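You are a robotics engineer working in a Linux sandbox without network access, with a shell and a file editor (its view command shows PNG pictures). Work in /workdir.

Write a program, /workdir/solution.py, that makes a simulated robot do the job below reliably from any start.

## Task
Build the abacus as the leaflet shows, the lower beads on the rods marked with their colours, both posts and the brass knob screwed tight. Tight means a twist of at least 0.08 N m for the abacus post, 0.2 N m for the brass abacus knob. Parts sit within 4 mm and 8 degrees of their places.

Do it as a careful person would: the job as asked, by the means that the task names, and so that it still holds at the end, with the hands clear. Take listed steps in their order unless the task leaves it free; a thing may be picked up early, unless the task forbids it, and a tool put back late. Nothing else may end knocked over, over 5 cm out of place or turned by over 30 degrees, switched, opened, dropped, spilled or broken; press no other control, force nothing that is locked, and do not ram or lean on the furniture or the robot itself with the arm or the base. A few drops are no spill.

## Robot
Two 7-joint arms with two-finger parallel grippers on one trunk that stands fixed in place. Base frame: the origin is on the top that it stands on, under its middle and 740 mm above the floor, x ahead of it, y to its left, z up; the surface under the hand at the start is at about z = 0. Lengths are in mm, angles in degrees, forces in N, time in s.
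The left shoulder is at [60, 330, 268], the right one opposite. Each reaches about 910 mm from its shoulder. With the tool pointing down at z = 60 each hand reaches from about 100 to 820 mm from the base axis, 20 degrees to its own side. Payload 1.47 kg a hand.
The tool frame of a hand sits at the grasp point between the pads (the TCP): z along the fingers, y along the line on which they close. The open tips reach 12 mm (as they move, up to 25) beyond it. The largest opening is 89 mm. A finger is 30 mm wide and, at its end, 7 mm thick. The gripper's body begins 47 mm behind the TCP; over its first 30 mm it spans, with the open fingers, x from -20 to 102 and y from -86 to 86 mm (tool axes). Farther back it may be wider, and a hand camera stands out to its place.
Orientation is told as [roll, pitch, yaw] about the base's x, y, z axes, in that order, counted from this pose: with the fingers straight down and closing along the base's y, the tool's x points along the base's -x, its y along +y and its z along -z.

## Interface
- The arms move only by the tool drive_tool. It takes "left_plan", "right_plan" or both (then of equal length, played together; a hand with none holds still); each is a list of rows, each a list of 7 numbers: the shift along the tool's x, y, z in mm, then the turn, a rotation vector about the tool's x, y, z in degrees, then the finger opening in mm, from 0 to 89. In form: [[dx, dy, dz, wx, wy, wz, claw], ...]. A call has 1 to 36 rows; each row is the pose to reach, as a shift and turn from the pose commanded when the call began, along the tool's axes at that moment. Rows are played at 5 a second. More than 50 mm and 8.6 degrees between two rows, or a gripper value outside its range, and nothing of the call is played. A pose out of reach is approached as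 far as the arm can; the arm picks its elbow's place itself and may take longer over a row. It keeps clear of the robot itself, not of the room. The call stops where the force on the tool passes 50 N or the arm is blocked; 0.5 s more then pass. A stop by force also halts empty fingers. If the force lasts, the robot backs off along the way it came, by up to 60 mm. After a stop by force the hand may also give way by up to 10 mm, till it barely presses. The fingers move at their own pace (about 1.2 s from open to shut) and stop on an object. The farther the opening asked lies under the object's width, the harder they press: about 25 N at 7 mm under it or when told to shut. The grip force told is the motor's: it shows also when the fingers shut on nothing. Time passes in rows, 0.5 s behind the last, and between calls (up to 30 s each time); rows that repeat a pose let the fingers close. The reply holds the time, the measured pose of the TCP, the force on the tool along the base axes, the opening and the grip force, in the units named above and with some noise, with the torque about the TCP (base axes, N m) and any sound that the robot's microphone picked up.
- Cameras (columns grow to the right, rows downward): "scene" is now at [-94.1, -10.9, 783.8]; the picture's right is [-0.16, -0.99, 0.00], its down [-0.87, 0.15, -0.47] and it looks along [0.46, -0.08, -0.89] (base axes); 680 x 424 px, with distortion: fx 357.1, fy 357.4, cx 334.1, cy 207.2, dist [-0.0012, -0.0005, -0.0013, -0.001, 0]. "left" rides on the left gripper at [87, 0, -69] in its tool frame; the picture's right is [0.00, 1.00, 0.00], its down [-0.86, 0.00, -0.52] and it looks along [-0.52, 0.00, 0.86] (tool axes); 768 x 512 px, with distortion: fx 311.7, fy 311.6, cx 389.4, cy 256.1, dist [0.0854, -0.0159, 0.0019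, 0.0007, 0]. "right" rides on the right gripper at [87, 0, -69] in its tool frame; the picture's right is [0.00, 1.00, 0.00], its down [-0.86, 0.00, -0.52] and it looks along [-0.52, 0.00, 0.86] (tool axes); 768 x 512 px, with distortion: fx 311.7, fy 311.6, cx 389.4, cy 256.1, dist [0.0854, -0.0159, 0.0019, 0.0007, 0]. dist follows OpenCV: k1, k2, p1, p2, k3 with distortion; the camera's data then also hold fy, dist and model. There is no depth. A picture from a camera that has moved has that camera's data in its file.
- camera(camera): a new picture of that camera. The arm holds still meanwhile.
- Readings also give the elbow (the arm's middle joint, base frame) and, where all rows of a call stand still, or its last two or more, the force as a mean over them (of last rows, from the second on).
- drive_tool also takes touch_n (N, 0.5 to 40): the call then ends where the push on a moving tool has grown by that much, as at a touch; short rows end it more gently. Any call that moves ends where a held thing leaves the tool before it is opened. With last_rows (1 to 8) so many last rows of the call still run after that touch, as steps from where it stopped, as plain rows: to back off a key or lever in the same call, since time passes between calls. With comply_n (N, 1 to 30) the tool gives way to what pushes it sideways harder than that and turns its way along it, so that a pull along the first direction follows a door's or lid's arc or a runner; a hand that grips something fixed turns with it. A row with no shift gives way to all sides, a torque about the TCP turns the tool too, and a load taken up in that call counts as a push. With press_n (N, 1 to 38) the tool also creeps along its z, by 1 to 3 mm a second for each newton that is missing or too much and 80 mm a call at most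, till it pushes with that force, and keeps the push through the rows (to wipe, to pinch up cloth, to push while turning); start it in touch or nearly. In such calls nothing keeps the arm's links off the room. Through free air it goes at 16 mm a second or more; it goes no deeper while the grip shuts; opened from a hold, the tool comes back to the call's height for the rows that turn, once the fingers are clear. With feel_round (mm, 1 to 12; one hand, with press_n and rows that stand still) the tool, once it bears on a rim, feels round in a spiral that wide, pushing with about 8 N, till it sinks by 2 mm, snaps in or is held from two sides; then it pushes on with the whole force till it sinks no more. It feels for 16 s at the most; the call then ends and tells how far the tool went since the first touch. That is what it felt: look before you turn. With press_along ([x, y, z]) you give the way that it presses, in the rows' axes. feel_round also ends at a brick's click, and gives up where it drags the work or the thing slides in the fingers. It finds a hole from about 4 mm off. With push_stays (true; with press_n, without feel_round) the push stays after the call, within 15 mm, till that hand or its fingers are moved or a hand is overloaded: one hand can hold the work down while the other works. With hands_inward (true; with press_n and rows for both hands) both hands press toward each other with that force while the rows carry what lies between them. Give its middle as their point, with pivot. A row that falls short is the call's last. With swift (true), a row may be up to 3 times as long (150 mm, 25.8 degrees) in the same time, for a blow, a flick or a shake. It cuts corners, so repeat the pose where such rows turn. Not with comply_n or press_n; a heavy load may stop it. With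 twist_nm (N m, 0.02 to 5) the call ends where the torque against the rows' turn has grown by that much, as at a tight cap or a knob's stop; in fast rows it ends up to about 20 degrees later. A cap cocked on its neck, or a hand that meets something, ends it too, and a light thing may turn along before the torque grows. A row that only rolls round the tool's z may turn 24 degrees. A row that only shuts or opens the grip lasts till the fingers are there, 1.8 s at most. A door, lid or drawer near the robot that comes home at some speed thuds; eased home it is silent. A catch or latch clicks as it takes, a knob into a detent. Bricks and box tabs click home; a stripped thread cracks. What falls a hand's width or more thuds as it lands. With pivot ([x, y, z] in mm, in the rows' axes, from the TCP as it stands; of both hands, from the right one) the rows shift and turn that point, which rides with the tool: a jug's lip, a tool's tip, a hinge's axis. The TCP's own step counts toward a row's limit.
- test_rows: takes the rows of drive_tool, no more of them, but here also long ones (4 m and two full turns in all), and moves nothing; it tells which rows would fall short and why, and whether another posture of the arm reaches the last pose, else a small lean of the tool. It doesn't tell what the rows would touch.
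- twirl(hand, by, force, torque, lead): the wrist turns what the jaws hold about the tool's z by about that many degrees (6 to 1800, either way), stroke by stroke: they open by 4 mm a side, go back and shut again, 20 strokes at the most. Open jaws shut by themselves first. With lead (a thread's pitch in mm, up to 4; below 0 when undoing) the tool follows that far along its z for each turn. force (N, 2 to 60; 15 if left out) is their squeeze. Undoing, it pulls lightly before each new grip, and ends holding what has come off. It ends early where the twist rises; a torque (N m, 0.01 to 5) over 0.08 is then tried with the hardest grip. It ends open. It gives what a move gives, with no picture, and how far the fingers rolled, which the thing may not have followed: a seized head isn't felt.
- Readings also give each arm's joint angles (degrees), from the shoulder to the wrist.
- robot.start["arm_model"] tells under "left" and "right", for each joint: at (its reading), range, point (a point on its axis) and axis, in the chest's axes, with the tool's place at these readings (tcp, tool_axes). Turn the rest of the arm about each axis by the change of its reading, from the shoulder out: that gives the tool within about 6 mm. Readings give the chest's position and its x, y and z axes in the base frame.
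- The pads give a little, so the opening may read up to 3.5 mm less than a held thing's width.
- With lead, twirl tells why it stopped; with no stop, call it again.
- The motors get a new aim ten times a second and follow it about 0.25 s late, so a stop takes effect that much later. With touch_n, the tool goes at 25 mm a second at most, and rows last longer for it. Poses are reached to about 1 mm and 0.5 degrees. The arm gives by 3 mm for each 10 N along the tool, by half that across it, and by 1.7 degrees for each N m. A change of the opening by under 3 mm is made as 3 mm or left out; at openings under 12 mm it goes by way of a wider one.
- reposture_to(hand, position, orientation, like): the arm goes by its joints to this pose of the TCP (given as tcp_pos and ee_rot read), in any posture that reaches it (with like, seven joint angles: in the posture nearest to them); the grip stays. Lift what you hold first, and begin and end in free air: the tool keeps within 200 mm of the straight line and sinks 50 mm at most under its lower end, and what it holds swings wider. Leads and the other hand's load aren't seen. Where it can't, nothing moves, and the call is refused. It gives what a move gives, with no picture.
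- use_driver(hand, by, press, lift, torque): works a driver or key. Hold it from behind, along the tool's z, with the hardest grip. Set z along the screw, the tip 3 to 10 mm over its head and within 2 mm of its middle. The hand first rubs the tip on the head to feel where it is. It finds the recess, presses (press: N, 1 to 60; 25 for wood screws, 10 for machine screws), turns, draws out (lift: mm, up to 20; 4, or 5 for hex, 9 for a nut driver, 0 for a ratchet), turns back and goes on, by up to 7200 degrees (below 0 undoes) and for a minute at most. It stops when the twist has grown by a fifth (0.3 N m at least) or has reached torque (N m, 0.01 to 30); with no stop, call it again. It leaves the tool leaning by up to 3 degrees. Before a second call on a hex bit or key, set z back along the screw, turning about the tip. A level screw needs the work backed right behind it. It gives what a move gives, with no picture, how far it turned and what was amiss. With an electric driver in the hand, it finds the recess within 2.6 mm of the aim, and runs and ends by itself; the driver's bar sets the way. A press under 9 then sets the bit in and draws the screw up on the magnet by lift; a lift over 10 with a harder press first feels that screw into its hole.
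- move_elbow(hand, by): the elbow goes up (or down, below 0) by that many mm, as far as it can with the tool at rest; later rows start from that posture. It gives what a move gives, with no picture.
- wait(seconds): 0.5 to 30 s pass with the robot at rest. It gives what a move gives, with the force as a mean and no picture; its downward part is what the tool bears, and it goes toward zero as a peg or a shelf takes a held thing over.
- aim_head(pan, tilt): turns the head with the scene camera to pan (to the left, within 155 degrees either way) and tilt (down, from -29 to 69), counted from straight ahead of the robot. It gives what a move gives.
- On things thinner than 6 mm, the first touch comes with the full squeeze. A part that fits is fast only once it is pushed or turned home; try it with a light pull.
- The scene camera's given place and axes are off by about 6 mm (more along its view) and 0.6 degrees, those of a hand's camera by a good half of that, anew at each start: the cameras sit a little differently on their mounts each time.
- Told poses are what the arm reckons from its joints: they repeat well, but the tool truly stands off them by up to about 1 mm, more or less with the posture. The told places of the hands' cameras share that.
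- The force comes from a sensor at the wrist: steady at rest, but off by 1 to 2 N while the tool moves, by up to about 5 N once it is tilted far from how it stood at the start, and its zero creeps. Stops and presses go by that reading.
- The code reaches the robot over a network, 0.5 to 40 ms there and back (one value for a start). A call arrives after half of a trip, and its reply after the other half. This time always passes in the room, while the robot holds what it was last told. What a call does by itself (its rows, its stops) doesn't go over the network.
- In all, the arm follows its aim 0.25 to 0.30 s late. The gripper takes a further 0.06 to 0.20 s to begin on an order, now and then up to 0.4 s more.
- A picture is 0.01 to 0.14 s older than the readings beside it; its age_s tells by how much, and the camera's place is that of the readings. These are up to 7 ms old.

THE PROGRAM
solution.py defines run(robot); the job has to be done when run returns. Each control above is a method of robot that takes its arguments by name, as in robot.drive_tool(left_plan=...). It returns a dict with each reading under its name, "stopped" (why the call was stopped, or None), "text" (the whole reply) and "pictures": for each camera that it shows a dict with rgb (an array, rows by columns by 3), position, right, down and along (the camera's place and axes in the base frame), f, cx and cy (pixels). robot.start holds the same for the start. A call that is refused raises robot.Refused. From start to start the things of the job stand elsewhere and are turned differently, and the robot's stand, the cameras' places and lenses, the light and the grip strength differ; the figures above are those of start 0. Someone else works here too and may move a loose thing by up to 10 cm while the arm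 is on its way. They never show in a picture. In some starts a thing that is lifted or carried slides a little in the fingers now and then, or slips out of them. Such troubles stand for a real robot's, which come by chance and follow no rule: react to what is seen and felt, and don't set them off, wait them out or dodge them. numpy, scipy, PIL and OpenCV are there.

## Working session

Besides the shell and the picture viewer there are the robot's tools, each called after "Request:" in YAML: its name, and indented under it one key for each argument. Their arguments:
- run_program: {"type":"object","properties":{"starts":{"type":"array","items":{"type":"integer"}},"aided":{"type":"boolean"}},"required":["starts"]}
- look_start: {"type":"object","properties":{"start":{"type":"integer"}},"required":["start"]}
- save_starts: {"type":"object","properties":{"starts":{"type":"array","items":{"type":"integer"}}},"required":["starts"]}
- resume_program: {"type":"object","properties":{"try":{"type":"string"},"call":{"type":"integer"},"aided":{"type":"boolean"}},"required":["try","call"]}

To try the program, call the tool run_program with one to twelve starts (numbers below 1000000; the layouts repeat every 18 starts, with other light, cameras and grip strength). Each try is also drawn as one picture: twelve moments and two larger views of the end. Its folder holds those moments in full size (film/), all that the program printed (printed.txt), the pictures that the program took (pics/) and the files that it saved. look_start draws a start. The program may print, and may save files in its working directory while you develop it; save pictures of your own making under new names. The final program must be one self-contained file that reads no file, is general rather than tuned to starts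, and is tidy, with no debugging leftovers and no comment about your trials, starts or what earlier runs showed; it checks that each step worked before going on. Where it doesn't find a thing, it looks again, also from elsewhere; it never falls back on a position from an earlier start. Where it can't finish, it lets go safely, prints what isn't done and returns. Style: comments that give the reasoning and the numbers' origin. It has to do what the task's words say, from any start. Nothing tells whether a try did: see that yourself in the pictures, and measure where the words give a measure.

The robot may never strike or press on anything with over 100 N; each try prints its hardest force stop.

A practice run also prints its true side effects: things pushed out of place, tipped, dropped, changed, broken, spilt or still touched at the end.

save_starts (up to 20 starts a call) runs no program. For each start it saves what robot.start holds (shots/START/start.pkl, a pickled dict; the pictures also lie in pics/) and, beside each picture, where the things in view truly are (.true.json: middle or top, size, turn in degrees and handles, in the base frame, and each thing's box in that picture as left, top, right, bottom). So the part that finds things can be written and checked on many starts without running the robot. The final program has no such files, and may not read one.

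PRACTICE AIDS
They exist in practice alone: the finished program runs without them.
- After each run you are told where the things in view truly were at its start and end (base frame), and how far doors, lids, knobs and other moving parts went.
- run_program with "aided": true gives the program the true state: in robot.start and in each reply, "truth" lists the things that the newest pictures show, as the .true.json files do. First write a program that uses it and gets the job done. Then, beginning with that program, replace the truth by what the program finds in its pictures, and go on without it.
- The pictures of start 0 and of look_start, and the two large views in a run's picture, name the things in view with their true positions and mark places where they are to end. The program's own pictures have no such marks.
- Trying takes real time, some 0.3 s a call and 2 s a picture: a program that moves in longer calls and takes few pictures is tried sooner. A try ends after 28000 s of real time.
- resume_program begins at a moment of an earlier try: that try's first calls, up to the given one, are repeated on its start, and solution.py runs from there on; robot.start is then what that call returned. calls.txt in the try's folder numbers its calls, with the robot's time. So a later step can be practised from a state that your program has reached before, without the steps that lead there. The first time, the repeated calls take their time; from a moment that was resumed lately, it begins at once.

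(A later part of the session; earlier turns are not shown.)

```bash
cd /workdir; cat src/c2_bench.py src/d_hand.py
```

```text
# ------------------------------------------------------------------------- what stands where

class Part:
    def __init__(self, kind, pose, error=1., evidence=0.):
        self.kind, self.shape, self.pose = kind, SHAPES[kind], pose
        self.error, self.evidence = error, evidence
        self.votes = Counter({kind: evidence / error})      # what the views took it for; sharp ones count more

    @property
    def upright(self):
        """Its pose in the axes in which it is mounted."""
        return self.pose @ FALLEN if self.kind == 'fallen' else self.pose

    def is_like(self, other):
        """Whether one could be taken for the other: gloss turns the black rail as white as the beam."""
        return self.shape.tone == other.shape.tone or {self.kind, other.kind} == set(BARS)


def find_sheet(views, sheet, tone, xs, ys, band):
    """The place of a large flat rectangle, by the tone just inside and just outside its rim."""
    own, half, _ = sheet
    a = np.arange(0, 2 * np.pi, .1)
    way = np.zeros((len(a), 3))
    way[:, half > 1] = np.clip(1.5 * np.stack([np.cos(a), np.sin(a)], 1), -1, 1)
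    grid = np.stack(np.meshgrid(xs, ys, [0.]), -1).reshape(-1, 1, 3)
    score = 0
    for view in views:
        inner, outer = (view.project(grid + own(way * (half + k * band))) for k in (-1, 1))
        contrast = view.sample(view.tones[tone], inner) - view.sample(view.tones[tone], outer)
        score = score + (contrast * view.sample(view.free, inner) * view.sample(view.free, outer)).mean(1)
    if score.max() < .15 * len(views):
        return None
    return fit([(corners(sheet), tone)], Pose(grid[score.argmax(), 0]), views, [20, 20, 0, 0, 0, 2], 8)[0]


class Bench:
    """The room and the parts, as last seen."""

    def __init__(self, shoulders):
        self.shoulders = shoulders
        self.table = NEAR_TABLE
        self.leaflet = self.base = self.stand = None
        self.loose = []         # parts on the table or in the stand
        self.built = []         # (kind, pose in the base's axes) of what is mounted
        self.mirages = []       # parts that a closer look did not bear out

    def find_room(self, views):
        """Finds the table's top and the leaflet; returns whether both were seen."""
        top = find_sheet(views, block(*2 * TABLE_HALF, 0, 0), 'top',
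                         np.arange(100, 520, 12), np.arange(-400, 400, 12), 25)
        if top is not None:
            self.table = top, TABLE_HALF
        leaflet = find_sheet(views, LEAFLET, 'white', np.arange(300, 800, 8), np.arange(-500, 500, 8), 12)
        self.leaflet = leaflet or self.leaflet
        return top is not None and leaflet is not None

    def trunk(self, margin):
        solids = Solids().add(Pose(), MAST, margin)
        for shoulder in self.shoulders:
            solids.add(flat(*shoulder[:2]), COLUMN, margin)
        return solids

    def furniture(self, margin):
        solids = Solids()
        if self.leaflet is not None:
            own, half, _ = LEAFLET      # thickened backward, to take in its rear flap
            solids.add(self.leaflet, [(own @ Pose([50, 0, 0]), half + [50, 0, 0], 0.)], margin + 6)
        if self.stand is not None:
            solids.add(self.stand, [block(112, 42, 0, 20)], margin / 3)
        return solids

    def walls(self):
        """The panelling stands close behind the table; at the sides there is a gap of about 100."""
        if self.table is NEAR_TABLE:
            return Solids()
        pose, (x, y) = self.table
        return Solids().add(pose, [block(400, 4000, -50, 2000, x=x + 200)]
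                            + [block(4000, 400, -50, 2000, y=side * (y + 285)) for side in (-1, 1)], 10)

    def abacus(self, margin):
        solids = Solids()
        if self.base is not None:
            solids.add(self.base, BASE_PRISMS, margin)
            for kind, seat in self.built:
                solids.add(self.base @ seat, SHAPES[kind].prisms, margin)
        return solids

    def obstacles(self, but=None, wide=0.):
        """All that the arm must clear in the room; wide adds to the margins of what is tall."""
        solids = Solids(self.furniture(8 + wide).items + self.walls().items + self.abacus(3 + wide).items)
        for part in self.loose:
            if part is not but:
                solids.add(part.pose, part.shape.prisms, 1 + min(part.error, 4) + wide * (part.kind == 'post'))
        return solids

    def extent(self):
        return self.table[0].p[:2], self.table[1]

    def on_table(self, point, inset=0.):
        pose, half = self.table
        return (np.abs(pose.inv()(point)[..., :2]) < half - inset).all(-1)

    def fit_base(self, view, pose, reach):
        """The base's pose from one view, starting nearby, and how well that view bears it out."""
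        view = view.behind((kind, pose @ seat) for kind, seat in self.built)
        caught, support, _ = fit(PLATE_PIECES, pose, [view], ON_TABLE, reach)
        bars = [[(seat(piece), None) for piece, _ in SHAPES[kind].lines] for kind, seat in self.built if kind in BARS]
        pose, whole = best_fit(sum(bars, PLATE_PIECES + ROD_PIECES), (caught, pose), [view], ON_TABLE, 3)
        if self.base is None:       # only the labels tell its ends apart
            return pose, (support + fit(PLATE_PIECES[1:], pose, [view], np.zeros(6), 2)[1]) / 2
        if bars:                    # the upper one hides much of the rest, so it counts for half
            support = max(support, (whole + fit(bars[-1], pose, [view], np.zeros(6), 2)[1]) / 2)
        return pose, max(support, whole)

    def find_base(self, view):
        """Follows the base in a view, or searches the table for it; returns whether it was seen."""
        best = self.fit_base(view, self.base, 9) if self.base else (None, 0.)
        enough = best[1] + .1       # a new place must fit clearly better than the old one
        if best[1] < .8:            # even if it was pushed along its length, much of its outline still fits
            for _, pose in scan(view, 'black', (220, 90, 12, [12]), *self.extent(), 6, range(0, 180, 9), .2)[:3]:
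                if self.on_table(pose.p) and self.trunk(0).distance(pose.p[None])[0] > 30:
                    for shift, turn in itertools.product((0, -9, 9), (0, 180)):
                        start = pose @ flat(shift, 0, turn)
                        if best[1] < .8 and (self.base is None or self.base.near(start, 200, 90)):
                            found = self.fit_base(view, start, 9)
                            best = found if found[1] > max(best[1], enough) else best
        # A coarse view that only confirms the base leaves its finer measurement alone.
        if best[1] > .45 and not (self.base and view.error > 1 and self.base.near(best[0], view.error + 3, 4)):
            self.base = best[0]
        return best[1] > .45

    def label_colours(self, views):
        """Which colour is marked before each rod."""
        spots = np.stack(np.meshgrid(np.linspace(-15, 15, 7), np.linspace(-8, 8, 5), [0.]), -1).reshape(-1, 3)

        def shown(label, colour):
            return sum(v.sample(v.tones[colour], v.project((self.base @ label[0])(spots))[None]).mean() for v in views)
        return max(itertools.permutations(COLOURS[:3]), key=lambda order: sum(map(shown, LABELS, order)))

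    def detect(self, view, kinds, centre, span, target=None):
        """The loose parts in a view, from a coarse scan that an outline fit then has to bear out."""
        screens = Solids(self.trunk(0).items + self.furniture(0).items + self.abacus(2).items[:2]
                         + self.abacus(2).items[len(BASE_PRISMS):])
        found = []
        for kind in kinds:
            shape = SHAPES[kind]
            long = shape.long
            starts = scan(view, shape.tone, shape.stencil, centre, span, 4.5 if long else 3,
                          range(0, 180, 6) if long else (0,), .3)[:10]
            if target is not None and target.kind == kind:      # gloss may hide it from the scan
                shifts = (0, -6, 6) if kind == 'post' else (0,)
                starts += [(.75, flat(*target.pose.p[:2] + shift, target.pose.yaw))
                           for shift in itertools.product(shifts, shifts)]
            if kind == 'fallen':        # the scan does not tell its ends apart
                starts = [(.7, pose @ flat(shift, 0, turn)) for score, pose in starts if score > .6
                          for shift in (0, -8, 8, -20, 20, -35, 35) for turn in (0, 180)]
            for score, pose in starts:
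                middle = pose.p + np.mean(shape.stencil[3]) * UP
                way = middle - view.pose.p
                steep = -way[2] / norm(way)
                if steep < .33 or not self.on_table(pose.p, 30 if long else 10) or screens.hide(view.pose.p, middle):
                    continue
                scale = norm(way) / view.focal[0]       # mm per pixel
                pose, support = shape.fit(pose.moved(POST_IN_STAND * UP * (kind == 'post')), [view],
                                          ON_TABLE[:5] + [6 * long], max(3, (14 if kind == 'post' else 7) / scale))
                # Any long dark edge fits a lying post, so a new one needs more support.
                doubtful = kind == 'fallen' and not (target and target.pose.near(pose, 8, 4))
                if support > (.68 if doubtful else .5) and support + score > (1.35 if kind in BARS else 1.15):
                    found.append(Part(kind, pose, view.error + scale / steep, support + score - 1))
        # One thing can pass for several of its tone; the best supported reading explains the others.
        parts = []
        for part in sorted(found, key=lambda part: -part.evidence):
            rivals = Solids()
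            for other in parts:
                if other.is_like(part):
                    rivals.add(other.pose, other.shape.prisms, 1)
            middle = part.pose.p + np.mean(part.shape.stencil[3]) * UP
            if not rivals.hide(view.pose.p, middle) and rivals.distance(part.pose.p[None])[0] > 5:
                parts.append(part)
        return parts

    def observe(self, view, kinds, around=None, target=None):
        """Brings the loose parts up to date from a view; returns those that it shows."""
        shown = []
        for part in self.detect(view, kinds, *(self.extent() if around is None else (around[:2], (190, 190))), target):
            old = min((x for x in self.loose if x not in shown and x.is_like(part)),
                      key=lambda x: norm(x.pose.p - part.pose.p), default=None)
            apart = norm(old.pose.p - part.pose.p) if old else np.inf
            if old is None or apart > 14 + part.error + old.error:
                if sum(x.is_like(part) and norm(x.pose.p - part.pose.p) < 30 for x in self.mirages) < 2:
                    self.loose.append(part)
                    shown.append(part)
                continue
            old.votes += part.votes
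            sharper = part.error < 1.3 * old.error or apart > 2 * (part.error + old.error)
            if max(old.votes, key=old.votes.get) == part.kind and (sharper or part.kind != old.kind):
                old.kind, old.shape, old.pose, old.error = part.kind, part.shape, part.pose, part.error
            old.evidence += part.evidence
            shown.append(old)
        # A part is gone where its place shows bare table.
        for part in [x for x in self.loose if x not in shown and view.error < 6]:
            spots = np.array([(x, y, z) for x in (-5, 0, 5) for y in (-5, 0, 5) for z in part.shape.stencil[3]])
            bare = view.free * view.tones['top'] * (view.cover < 0)
            if view.sample(bare, view.project(part.pose(spots))[None]).mean() > .75:
                self.loose.remove(part)
        for a, b in itertools.combinations([x.pose.p for x in self.loose if x.kind == 'post' and x.evidence > .5], 2):
            if abs(norm(a - b) - 60) < 8:       # the stand's holes are 60 apart
                self.stand = flat(*(a + b)[:2] / 2, np.degrees(np.arctan2(*(a - b)[1::-1])))
        return shown

# ------------------------------------------------------------------------------------ moving

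class Setback(Exception):
    """A step did not go as planned; the job looks again and repeats it."""


class Refusal(Setback):
    """The robot did not take a call, and nothing has moved."""


# A way in along the tool's z.  goal: the tool's pose at its end.  q: the posture there.
# length: how far back the way is clear.
Approach = namedtuple('Approach', 'cost hand goal q length')


def backed(pose, length):
    return pose @ Pose(-length * UP)


class Hand:
    """One arm with its gripper and its camera."""

    def __init__(self, rig, side, chain):
        self.rig, self.side, self.chain = rig, side, chain
        self.mount, self.error = MOUNT, 6.      # the camera's place on the tool and its uncertainty
        self.order, self.claw = self.pose, 89.  # the pose and the opening asked for
        self.held = None                        # a Part whose pose is in the tool's axes
        self.origin = None                      # where that part was taken from
        self.exit = None                        # where the way that it came in by begins

    def reading(self, name):
        return np.array(self.rig.readings[f'{self.side}_{name}'])

    @property
    def pose(self):
        turn = Rotation.from_euler('xyz', self.reading('ee_rot'), degrees=True)
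        return Pose(self.reading('tcp_pos'), turn.as_matrix() @ DOWN)

    @property
    def q(self):
        return self.reading('joint angles')

    @property
    def other(self):
        return next(hand for hand in self.rig.hands if hand is not self)

    def roll(self, q):
        """The last joint's angle, counted about the tool's z."""
        return q[6] * self.chain.axes[6, 2]

    def holds(self):
        """The pads give, so the opening reads up to 3.5 less than the part's width."""
        if self.held is None:
            return False
        thinnest = SHAPES['post'] if self.held.kind == 'fallen' else self.held.shape        # it may be held by its neck
        return thinnest.width - 4.5 < self.reading('finger_gap') < self.held.shape.width + 2.5

    def underside(self):
        """The held part's height over the table."""
        return self.pose(self.held.upright.p)[2]

    def load(self):
        return self.held.pose.carry(balls_round(self.held.shape.prisms)) if self.held else np.zeros((0, 4))

    def past_load(self, view):
        return view.behind([(self.held.kind, self.pose @ self.held.pose)])

    def balls(self):
        """Balls round the links and the hand as they stand; the fingers' come before the body's."""
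        centres, radii = self.chain.balls(self.q, np.zeros((0, 4)))
        return np.vstack([np.c_[centres[0], radii], self.pose.carry(hand_balls(self.reading('finger_gap')))])

    def clearance(self, q, on_tool, room, alone=False):
        """For each posture, the least distance to the room and the robot; below 0 also under the table.

        alone: the other arm is taken as parked.
        """
        centres, radii = self.chain.balls(q, on_tool)
        (others,), girths = self.other.chain.balls(PARK if alone else self.other.q, HAND_BALLS)
        body = self.rig.bench.trunk(TRUNK_MARGIN)
        for shoulder in self.rig.bench.shoulders:
            body.add(flat(*shoulder[:2]), SHUNNED, 28)
        body.add(Pose(), [drum(2 * r, z - r, z + r, x, y) for (x, y, z), r in zip(others, girths) if r > 30], 25)
        upper, outer = slice(UPPER_ARM), slice(UPPER_ARM + 2, None)
        own = norm(centres[:, outer, None] - centres[:, None, upper]) - radii[upper] - 5
        robot = (np.minimum(own.min(2), body.distance(centres[:, outer])) - radii[outer]).min(1)
        gaps = np.minimum((room.distance(centres) - radii).min(1), robot)
        floor = (centres[..., 2] - radii * np.where(radii > 10, 1.2, 1))[:, :len(radii) - len(self.load())].min(1)
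        return np.where(floor < 0, np.minimum(floor, gaps), gaps)

    def approaches(self, goals, costs, on_tool, room, least=60, longest=240, swivels=(0,)):
        """The ways in to those of the goals that can be reached; roomy, long and near ones cost less."""
        q, alive = (np.concatenate(x) for x in zip(*(self.chain.solve(goals, swivel=x) for x in swivels)))
        goals = list(goals) * len(swivels)
        costs = (np.add.outer(np.abs(swivels) / 6, costs).ravel() + .08 * np.abs(q - self.q).max(1)
                 + 20 * ramp(np.abs(q[:, 5]), 20, 5))       # a straight wrist has to spin for small moves
        back, cramped, lengths = q.copy(), np.zeros(len(q)), np.zeros(len(q))
        for length in range(0, longest + 1, 30):
            k = np.flatnonzero(alive)
            if not len(k):
                break
            before = back[k]
            back[k], reached = self.chain.solve([backed(goals[i], length) for i in k], before)
            gaps = self.clearance(back[k], on_tool, room, alone=True)
            alive[k] = reached & (gaps > 0) & (np.abs(back[k] - before).max(1) < 25)
            cramped[k] = np.maximum(cramped[k], alive[k] * 1.5 * (12 - gaps))
            alive[np.argsort(np.where(alive, costs + cramped, np.inf))[80:]] = False
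            lengths[alive] = length
        costs += cramped + .06 * (longest - lengths)
        return [Approach(costs[i], self, goals[i], q[i], lengths[i]) for i in np.flatnonzero(lengths >= least)]

    def rows(self, poses, step):
        rows, last = [], np.zeros(6)
        for pose in poses:
            move = self.order.step_to(pose)
            count = int(max(norm((move - last)[:3]) / step, norm((move - last)[3:]) / 8)) + 1
            rows += list(np.linspace(last, move, count + 1)[1:])
            last = move
        return rows

    def plan(self, rows):
        return {f'{self.side}_plan': [[*map(float, row), float(self.claw)] for row in rows]}

    def settle(self, order):
        """Notes the pose commanded, from which the next rows count.

        The joints move in steps, so the tool stands up to half a millimetre off it; counting from
        the measured pose would double that.  A fifth of the miss is taken over, so that no error lasts.
        """
        self.order = order.nudged(order.step_to(self.pose) / 5) if order.near(self.pose, 2.5, 1.2) else self.pose

    def drive(self, rows, **guards):
        """Plays the rows; returns why they stopped early, if they did."""
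        before, end = (self.order.nudged(row) for row in [np.zeros(6), *rows][-2:])
        stopped = self.rig.call('drive_tool', **self.plan(rows), **guards)
        if stopped and 'touch_n' in guards:     # the order stays on the rows' line
            way = (end.p - before.p) / max(norm(end.p - before.p), 1e-6)
            end = end.moved(way * np.dot(self.pose.p - end.p, way))
        elif stopped:
            end = self.pose
        self.settle(end)
        return stopped

    def line(self, *poses):
        if stopped := self.drive(self.rows(poses, 45)):
            raise Setback(stopped)

    def feel(self, *poses, step, touch=5):
        """A slow move that ends at a touch; the force reads up to 2 N off while the tool moves."""
        return self.drive(self.rows(poses, step), touch_n=touch)

    @staticmethod
    def rolling(by, step):
        return np.linspace(np.zeros(6), [0, 0, 0, 0, 0, by], int(abs(by) / step) + 2)[1:]

    def roll_to(self, angle):
        if stopped := self.drive(self.rolling(angle - self.roll(self.q), 20)):
            raise Setback(stopped)

    def twirl(self, **arguments):
        stopped = self.rig.call('twirl', hand=self.side, **arguments)
        self.settle(self.pose)
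        return stopped or ''

    def wrench(self, by, twist):
        """Grips, rolls slowly and lets go; returns whether the twist was reached."""
        claw = self.claw
        self.set_claw(0)
        stopped = self.drive(self.rolling(by, 2), twist_nm=twist)
        self.set_claw(claw)
        return 'torque grew' in (stopped or '')

    def set_claw(self, claw):
        self.claw = claw
        self.drive([np.zeros(6)])

    def leave(self):
        """Backs out along the tool's z, gently at first."""
        if self.exit is not None:
            length = -self.pose.inv()(self.exit.p)[2]
            if length > 5:
                self.line(*[backed(self.order, x) for x in (8, 26, length) if x <= length])
            self.exit = None

    def go(self, pose, seed, but=None):
        """To a pose, in the posture like the seed: straight where that is short and clear."""
        if self.pose.near(pose, 1.5, 1):
            return
        q = self.chain.solve([pose], seed)[0][0]
        if np.abs(q - self.q).max() < 60:
            start, step = self.pose, self.pose.step_to(pose)
            path, reached = self.chain.solve([start.nudged(step * k) for k in np.linspace(0, 1, 13)[1:]], self.q)
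            if reached.all() and self.clearance(path, self.bulk(), self.rig.bench.obstacles(but)).min() > -2:
                self.line(pose)
                if not self.pose.near(pose, 8, 5):      # the robot keeps clear of itself without a word
                    raise Setback(f'the {self.side} arm stays short of its aim')
                return
        self.travel(q, pose)

    def first_clear(self, poses, seed, but=None):
        """The first of the poses that the arm reaches from the seed's posture with room to spare."""
        q, reached = self.chain.solve(poses, seed)
        usable = reached & (self.clearance(q, self.bulk(), self.rig.bench.obstacles(but)) > 8)
        return poses[usable.argmax()] if usable.any() else None

    def bulk(self):
        return np.vstack([hand_balls(float(self.reading('finger_gap'))), self.load()])

    def route(self, goal, barred):
        """The shortest chain of postures to the goal whose legs, straight in the joints, are clear."""
        room = self.rig.bench.obstacles(wide=15).add(Pose(), [block(4000, 4000, 0, 25)], 10)
        bulk = self.bulk()
        if self.clearance(goal, bulk[:len(bulk) - len(self.load())], self.rig.bench.obstacles(), True)[0] < -8:
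            raise Setback(f'no room there for the {self.side} arm')
        stops = [self.q, goal, (self.q + goal) / 2]
        for end in (self.q, goal):
            (p,), (R,) = self.chain.tool_at(end)
            raised, reached = self.chain.solve([Pose(p + rise * UP, R) for rise in (130, 260)], end)
            stops += [*raised[reached], np.r_[end[0], LOOKOUT[1:6], end[6]], np.r_[0, LOOKOUT[1:6], end[6]],
                      np.r_[end[0], 0, 0, 80, 0, 100, end[6]]]
        # An end that lies within a margin may only be left or entered, not passed along.
        tight = np.minimum(self.clearance(np.array(stops), bulk, room), 0) * (np.arange(len(stops)) < 2)

        @functools.cache
        def clear(a, b):
            share = np.linspace(0, 1, int(np.abs(stops[b] - stops[a])[:6].max() / 2.5) + 14)
            need = np.interp(share, [0, .1, .4, .6, .9, 1], [tight[a], tight[a], 0, 0, tight[b], tight[b]]) - 2
            path = stops[a] + np.outer(share, stops[b] - stops[a])
            # reposture_to refuses a way that sinks by 50 or strays by 200 from the straight line.
            tcp = self.chain.tool_at(path)[0]
            stray = norm(tcp[:, None] - np.linspace(tcp[0], tcp[-1], 30)).min(1).max()
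            return (stray < 190 and tcp[:, 2].min() > min(tcp[0, 2], tcp[-1, 2]) - 45
                    and not any(np.abs(np.r_[stops[a], stops[b]] - leg).max() < 5 for leg in barred)
                    and (self.clearance(path, bulk, room) > need).all())

        routes = [(0, *vias, 1) for n in range(4) for vias in itertools.permutations(range(2, len(stops)), n)]
        routes.sort(key=lambda route: sum(np.abs(stops[a] - stops[b]).max() + 30 for a, b in zip(route, route[1:])))
        for route in routes:
            if all(clear(*leg) for leg in zip(route, route[1:])):
                return [stops[k] for k in route[1:]]
        raise Setback(f'no clear way for the {self.side} arm')

    def travel(self, goal, pose=None):
        """To a posture; the pose, if given, makes up for the error of the arm's model."""
        self.leave()
        barred = []
        while pose is not None or np.abs(goal - self.q).max() > 12:
            try:
                for q in self.route(goal, barred):
                    aim = pose if pose and q is goal else Pose(*(x[0] for x in self.chain.tool_at(q)))
                    turn = Rotation.from_matrix(aim.R @ DOWN).as_euler('xyz', degrees=True)
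                    stopped = self.rig.call('reposture_to', hand=self.side, position=aim.p.tolist(),
                                            orientation=turn.tolist(), like=q.tolist())
                    self.settle(self.pose if stopped else aim)
                    if stopped:
                        raise Setback(stopped)
                return
            except Refusal:
                barred.append(np.r_[self.q, q])
                if len(barred) > 6:
                    raise


class Rig:
    """The robot with its newest readings, and what it knows of the bench."""

    def __init__(self, robot):
        self.robot, self.readings = robot, robot.start
        chest = np.array(robot.start['chest position'])
        self.hands = [Hand(self, side, Chain(robot.start['arm_model'][side], chest)) for side in ('left', 'right')]
        self.bench = Bench([hand.chain.shoulder for hand in self.hands])

    def call(self, control, **arguments):
        """Runs a control; returns why it stopped early, if it did."""
        try:
            self.readings = getattr(self.robot, control)(**arguments)
        except self.robot.Refused as refusal:
            raise Refusal(str(refusal)) from refusal
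        return self.readings['stopped']

    def picture(self, hand=None):
        """A view from a hand's camera, else from the head's."""
        self.call('wait', seconds=.5)       # a picture is older than the readings, so all must be at rest
        name = hand.side if hand else 'scene'
        picture = self.robot.camera(camera=name)['pictures'][name]
        if hand is None:
            return View(picture, self.bench.table, np.vstack([x.balls() for x in self.hands]))
        robot = np.vstack([hand.other.balls(), hand.balls()[:-len(HAND_BALLS)]]) + [0, 0, 0, 1.5]
        return View(picture, self.bench.table, robot, hand.pose @ hand.mount, hand.error)
```

```bash
cd /workdir; sed -n 1,320p src/e_job.py
```

```text
# --------------------------------------------------------------------------------------- job

class Unfinished(Exception):
    """Something that the job needs is not to be found or not to be done."""


# Heights of a part's underside over the table while it goes on.  meet: it may first touch.
# home: below this it is on.  bottom: the tool goes no further.  Beads and the beam are let go
# where the palm is still 10 above the brass rod; they slide the rest of the way.
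# play: how far off the part still finds its way on.
Fitting = namedtuple('Fitting', 'meet home bottom play')
FITTINGS = dict.fromkeys(COLOURS, Fitting(206, 176, 144, 2.))
FITTINGS['beam'] = Fitting(206, 165, 144, .5)                   # shoulders at 194 and 179 can catch it
FITTINGS['rail'] = Fitting(206, RAIL_SEAT + 7, RAIL_SEAT - 5, .5)   # it may have slid by a few mm in the fingers
FITTINGS['post'] = Fitting(STRIP_TOP, STRIP_TOP - 3.3, POST_SEAT, 1.)       # a thread starts about 5.5 below the rim
FITTINGS['knob'] = Fitting(206, 203.3, KNOB_SEAT, 1.)

# turn: degrees from a thread's start to its seat.  twists: what the last strokes try for, in N m.
# They lie above the task's figures by more than the sensor's noise of 0.02, and fall where the pads slip.
Thread = namedtuple('Thread', 'turn twists')
THREADS = {'post': Thread(1450, (.14, .14, .13, .12, .11)), 'knob': Thread(2150, (.29, .29, .27, .25, .23))}
# So far below the grip on a post's neck, the tips reach 6 down its shaft and the palm clears the rods.
SHAFT_DEPTH = 33.5

# Shifts to try in a part's axes, in units of its play.  Its place is less certain along the pads (x).
SEARCH = np.array(sorted(((1.6 * x + .8 * abs(y), 1.4 * y) for x in range(-3, 4) for y in (-1, 0, 1)),
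                         key=lambda shift: np.hypot(shift[0], 1.8 * shift[1]))[:15])

SWIVELS = (0, -30, 30, -60, 60)
ABOVE_RODS = 228
FINGER_ROOM = 7         # between an open finger and the part that it goes down beside
CLOSE_LOOK = 60         # the last look at a part is from this far before the grip

# Grips as the tool's yaw, its tilt and its shift along the pads.  From a ready one the part can be
# mounted.  An awkward one, for a part close to something tall, only serves to bring it to a better place.
ALL_ROUND, EITHER_WAY = range(0, 360, 15), (0, 180)
LEANS = [(0, 0), (-15, 0), (-26, 0), (-32, -6), (-32, -11), (20, 0), (35, 0), (50, 0), (50, 5), (65, 0)]
READY = dict.fromkeys(SHAPES, [(yaw, 0, 0) for yaw in ALL_ROUND])
AWKWARD = dict.fromkeys(SHAPES, [(yaw, *lean) for yaw in ALL_ROUND for lean in LEANS])
READY.update(dict.fromkeys(BARS, [(yaw, 0, 0) for yaw in EITHER_WAY]))
AWKWARD.update(dict.fromkeys(BARS, list(itertools.product(EITHER_WAY, (0, -26, 35, 50), (0, -40, 40, -75, 75)))))
AWKWARD['post'] = READY['post']
READY['fallen'] = [(0, 50, 0)]      # once the post is upright, the tool leans by the other 40 degrees
AWKWARD['fallen'] = list(itertools.product(EITHER_WAY, (0, -15, -26, 20, 35, 50), (0, -25, 25, -50, 50, -65, 65)))


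def grip_pose(kind, yaw=0, tilt=0, shift=0):
    """The tool in a part's axes.  A tilted finger dips with one corner, so it takes the part there."""
    a = np.radians(tilt)
    depth = 8 / (np.cos(a) + abs(np.sin(a)))
    contact = [-np.sign(tilt) * (15 - depth), 0, 24.5 - depth]
    R = DOWN @ rot(y=tilt)
    return flat(0, 0, yaw) @ Pose([shift, 0, SHAPES[kind].hold - 16.5] - R @ contact, R)


def ready_held(kind):
    """A part as it sits in a ready grip."""
    return Part(kind, grip_pose(kind, *READY[kind][0]).inv())


def cheapest(ways):
    return min(ways, key=lambda way: way.cost, default=None)


class Job:
    def __init__(self, robot):
        self.rig = Rig(robot)
        self.bench, self.hands = self.rig.bench, self.rig.hands
        self.todo = None        # (kind, seat in the base's axes) of what is still to be mounted
        self.refused = []       # grips on the present part that came to nothing
        self.post_lost = False  # whether a post has left the fingers, and may lie on the table

    # ---- looking

    def observe(self, view, around=None, target=None):
        kinds = {kind for kind, _ in self.todo}
        # From one view a standing post can pass for a lying one, so those in the stand are used up first.
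        standing = any(part.kind == 'post' and part.evidence > 1 for part in self.bench.loose)
        if self.post_lost and 'post' in kinds and not standing:
            kinds.add('fallen')
        self.bench.loose = [part for part in self.bench.loose if part.kind in kinds]
        return self.bench.observe(view, sorted(kinds), around, target)

    def head_views(self, pans=(20, -20)):
        for hand in self.hands:
            hand.travel(LOOKOUT)
        for pan in pans:
            self.rig.call('aim_head', pan=pan, tilt=62)
            yield self.rig.picture()

    def hand_views(self):
        """From high up, all round each arm; then from further out and from between the arms."""
        for posture in (LOOKOUT, [0, 15, 0, 65, 0, 100, 0], [50, 0, 0, 90, 0, 90, 0]):
            for hand in self.hands:
                hand.other.travel(PARK)
                inward = -np.sign(hand.chain.shoulder[1]) * hand.chain.axes[0, 2]
                for roll in (-120, 0, 120):
                    with contextlib.suppress(Setback):
                        hand.travel(np.r_[inward * posture[0], posture[1:6], roll])
                        yield self.rig.picture(hand)

    def search(self, found):
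        """Looks from ever more places until a view satisfies found; returns whether one did."""
        return any(map(found, itertools.chain(self.head_views(), self.hand_views())))

    def look_for_base(self):
        if not self.search(self.bench.find_base):
            raise Unfinished('the base is not to be found')

    def look_for_part(self, kind, builders):
        """Grips that were given up on get another chance; so do parts, where no other is found."""
        self.refused = self.refused[-2:]
        for part in self.bench.loose:
            part.votes.clear()
        for _ in range(2):
            if self.search(lambda view: self.observe(view) and self.best_grip(builders)[0]):
                return
            self.bench.mirages = []
        raise Unfinished(f'no {kind} part is to be found within reach')

    def calibrate(self, hand):
        """Finds the camera's true place on the tool; returns the views.

        While the hand points at the base and rolls, the mount's error turns with it and the base
        does not.  A hand that does not reach over the base leans towards it.
        """
        way = self.bench.base.p - hand.chain.shoulder
        facing = rot(z=np.degrees(np.arctan2(way[1], way[0])))
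        q, reached = hand.chain.solve([backed(Pose(self.bench.base.p, facing @ rot(y=-lean) @ rot(x=180)), distance)
                                       for lean, distance in ((0, 290), (15, 290), (30, 300), (45, 340), (50, 450))])
        if not reached.any():
            return []
        hand.other.travel(PARK)
        views = []
        for roll in (-135, -45, 45, 135):
            hand.travel(np.r_[q[reached][0, :6], roll])
            views.append(self.rig.picture(hand))
        if not any(map(self.bench.find_base, views)):
            raise Setback('the base is not under the hand')
        base, mount = self.bench.base, hand.mount
        for pieces, reach in ((PLATE_PIECES, 10), (PLATE_PIECES + ROD_PIECES, 5), (PLATE_PIECES + ROD_PIECES, 3)):
            base, support, step = fit(pieces, base, views, [5, 5, 0, 0, 0, 3], reach, [4, 4, 8, .5, .5, .3])
            mount = mount.nudged(step)
            for view in views:
                view.pose, view.error = view.pose.nudged(step), .5
        alone = [fit(pieces, base, [view], ON_TABLE, 3) for view in views]
        if support < .5 or not all(base.near(pose, 1, 1) and share > .3 for pose, share, _ in alone):
            raise Setback('the views of the base disagree')
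        self.bench.base, hand.mount, hand.error = base, mount, .5
        return views

    def survey(self):
        """Finds the room, the base and the parts, and lists the leaflet's steps."""
        views = list(self.head_views())
        if not self.bench.find_room(views):
            self.bench.find_room(list(self.head_views((40, 0, -40))))
        close = []
        for hand in self.hands:
            for _ in range(3):
                if not any(map(self.bench.find_base, views if not close else close[-1:])):
                    self.look_for_base()
                try:
                    close += self.calibrate(hand)
                    break
                except Setback:
                    views, close = list(self.head_views()), []
        if not close:
            raise Unfinished('no hand gets a good look at the base')
        self.todo = [('post', flat(x, 0, z=POST_SEAT)) for x in POST_HOLES]
        for colour, x in zip(self.bench.label_colours(close), RODS):
            self.todo += [(colour, flat(x, 0, z=STRIP_TOP + k * BEAD_HEIGHT)) for k in range(4)]
        self.todo += [('beam', flat(0, 0, z=BEAM_SEAT))] + [('red', flat(x, 0, z=BEAM_SEAT + 12)) for x in RODS]
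        self.todo += [('rail', flat(0, 0, z=RAIL_SEAT)), ('knob', flat(0, 0, z=KNOB_SEAT))]
        for view in views + close:
            self.observe(view)

    # ---- fetching

    def grips(self, hand, part, choices, swivels):
        """The ways to grip a part.  Its sight from the camera must be free for the last look."""
        goals, costs = [], []
        for yaw, tilt, shift in choices[part.kind]:
            goal = part.pose @ grip_pose(part.kind, yaw, tilt, shift)
            if not any(goal.near(x, 4, 5) for x in self.refused):
                goals.append(goal)
                costs.append(abs(tilt) / 2 + abs(shift) * 36 / part.shape.stencil[0]
                             + 30 * sum(goal.near(x, 30, 25) for x in self.refused))
        if not goals:
            return []
        room = self.bench.obstacles(but=part)
        ways = hand.approaches(goals, costs, hand_balls(part.shape.width + 2 * FINGER_ROOM), room, swivels=swivels)
        screens = Solids(self.bench.trunk(8).items + self.bench.abacus(8).items + self.bench.furniture(0).items)
        seen = part.pose((part.shape.hold - 12) * UP)
        return [way._replace(cost=way.cost + 25 * sum(screens.hide(backed(way.goal, back)(MOUNT.p), seen)
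                                                      for back in (CLOSE_LOOK, way.length)))
                for way in sorted(ways, key=lambda way: way.cost)[:16]]

    def best_grip(self, builders):
        """The part and the way to grip it: ready in a hand that can mount it, else anyhow.

        builders: for each kind of part that would do, the hands that can mount it.
        """
        for choices, swivels in ((READY, [0]), (READY, SWIVELS), (AWKWARD, SWIVELS)):
            found = [(way.cost + 12 / (.3 + part.evidence), part, way)
                     for part in self.bench.loose if part.kind in builders
                     for hand in (builders[part.kind] if choices is READY else self.hands)
                     for way in self.grips(hand, part, choices, swivels)]
            if found:
                return min(found, key=lambda x: x[0])[1:]
        return None, None

    def pick(self, kind, builders):
        """Goes to a part, looks from high and from close by, grips and lifts it; returns the hand."""
        shown = []
        for _ in range(14):
            part, way = self.best_grip(builders)
            if part is None:
                self.look_for_part(kind, builders)
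                shown = []
                continue
            hand, high, low = way.hand, backed(way.goal, way.length), backed(way.goal, CLOSE_LOOK)
            if part in shown and hand.pose.near(low, 20, 20):
                if self.grasp(part, way):
                    return hand
                continue
            hand.other.travel(PARK)
            hand.set_claw(part.shape.width + 2 * FINGER_ROOM)
            on_its_way = part in shown and any(hand.pose.near(x, 70, 50) for x in (high, low))
            try:    # from high up a post shows only its end
                hand.go(low if on_its_way or part.kind == 'post' else high, way.q, part)
            except Setback as setback:
                print('Trying another grip:', setback)
                self.refused.append(way.goal)
                continue
            hand.exit = high
            shown = self.observe(self.rig.picture(hand), part.pose.p, part)
            if part not in shown:
                self.refused.append(way.goal)
                self.bench.mirages.append(part)
                self.bench.loose = [x for x in self.bench.loose if x is not part]
        raise Setback(f'no grip on a {kind} part')

    def sight(self, part, way):
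        """Seen end-on, a post is placed well only across the line of sight: looks from two sides."""
        hand, low = way.hand, backed(way.goal, CLOSE_LOOK)
        views = [self.rig.picture(hand)]
        aside = hand.first_clear([low @ flat(0, 0, roll) for roll in (90, -90, 60, -60, 30, -30)], hand.q, part)
        if aside is not None:
            hand.line(aside)
            views.append(self.rig.picture(hand))
            hand.line(low)
        before, part.pose = part.pose, part.shape.fit(part.pose, views, [3, 3, 0, 0, 0, 0], 8)[0]
        return way._replace(goal=way.goal.moved(part.pose.p - before.p))

    def grasp(self, part, way):
        if part.kind == 'post':
            way = self.sight(part, way)
        hand = way.hand
        path = backed(way.goal, 45), way.goal
        self.refused.append(way.goal)       # should this fail, another grip is to be tried
        if 'fall short: row' in self.rig.robot.test_rows(**hand.plan(hand.rows(path, 45)))['text']:
            return False
        hand.feel(*path, step=5)
        if not hand.pose.near(way.goal, 3, 3):
            raise Setback('the fingers met something on their way down')
        miss = hand.pose.inv()(way.goal.p) * [1, 0, 1]      # closing centres the part along y
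        square = Pose(part.pose.p, rot(z=(way.goal @ flat(0, 0, 90)).yaw - 90))     # its y on the closing line
        if part.kind == 'fallen':       # the only part whose ends differ
            square = part.pose
        hand.set_claw(0)
        hand.held = Part(part.kind, Pose(miss) @ way.goal.inv() @ square)
        hand.origin = part.pose
        self.bench.loose.remove(part)
        if not hand.holds():
            raise Setback(f'the fingers missed the {part.kind} part')
        self.refused.pop()
        hand.leave()
        return True

    def free_spots(self, hand, builders):
        """Near and roomy places on the table, in easy reach (310 to 570) of this hand and of a building one."""
        spots = np.stack(np.meshgrid(np.arange(100, 700, 40.), np.arange(-600, 600, 40.), [0.]), -1).reshape(-1, 3)
        spare = np.minimum(self.bench.obstacles().distance(spots + 10 * UP), self.bench.trunk(110).distance(spots))
        reach = np.array([np.abs(norm((spots - x.chain.shoulder)[:, :2]) - 440) for x in (hand, *builders)])
        strain = np.maximum(np.maximum(reach[0], reach[1:].min(0)) - 130, 0) + np.maximum(75 - spare, 0)
        costs = norm(spots - hand.pose.p) / 4 + 3 * strain + 1e4 * ~self.bench.on_table(spots, 110)
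        return spots[np.argsort(costs)[:8]]

    def put_down(self, hand, builders):
        """Sets the held part where a building hand has a ready grip on it; a post goes back into the stand."""
        part = hand.held
        for _ in range(4):
            room = self.bench.obstacles()
            spots = [hand.origin.p] if part.kind == 'post' else self.free_spots(hand, builders)
            rests = [Pose(spot + .5 * UP, rot(z=yaw)) for spot in spots for yaw in range(0, 360, 30)]
            regrips = [rest @ ready_held(part.kind).pose.inv() for rest in rests]
            fingers = hand_balls(part.shape.width + 2 * FINGER_ROOM)
            ready = [way.goal for x in builders for way in x.approaches(regrips, np.zeros(len(rests)), fingers, room)]
            costs = [k // 12 + 40 * (regrip not in ready) for k, regrip in enumerate(regrips)]
            bulk = np.vstack([hand_balls(part.shape.width + 10), hand.load()[:0 if part.kind == 'post' else None]])
            way = cheapest(hand.approaches([rest @ part.pose.inv() for rest in rests], costs, bulk, room, 120))
            if way is None:
                break
            high = backed(way.goal, way.length)
            hand.go(high, way.q)
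            hand.exit = high
            self.observe(hand.past_load(self.rig.picture(hand)), way.goal.p)
            if hand.clearance(way.q, bulk, self.bench.obstacles())[0] > 0:
                hand.line(backed(way.goal, 30))
                hand.feel(way.goal, step=3)
                rest = hand.pose @ part.pose
                if rest.p[2] > spots[0][2] + 8:
                    raise Setback(f'the {part.kind} part meets something where it is to be put down')
                self.bench.loose.append(Part(part.kind, flat(*rest.p[:2], rest.yaw, spots[0][2]), 3, 2))
                return self.let_go(hand)
        raise Setback(f'no room to put the {part.kind} part down')

    @staticmethod
    def let_go(hand):
```

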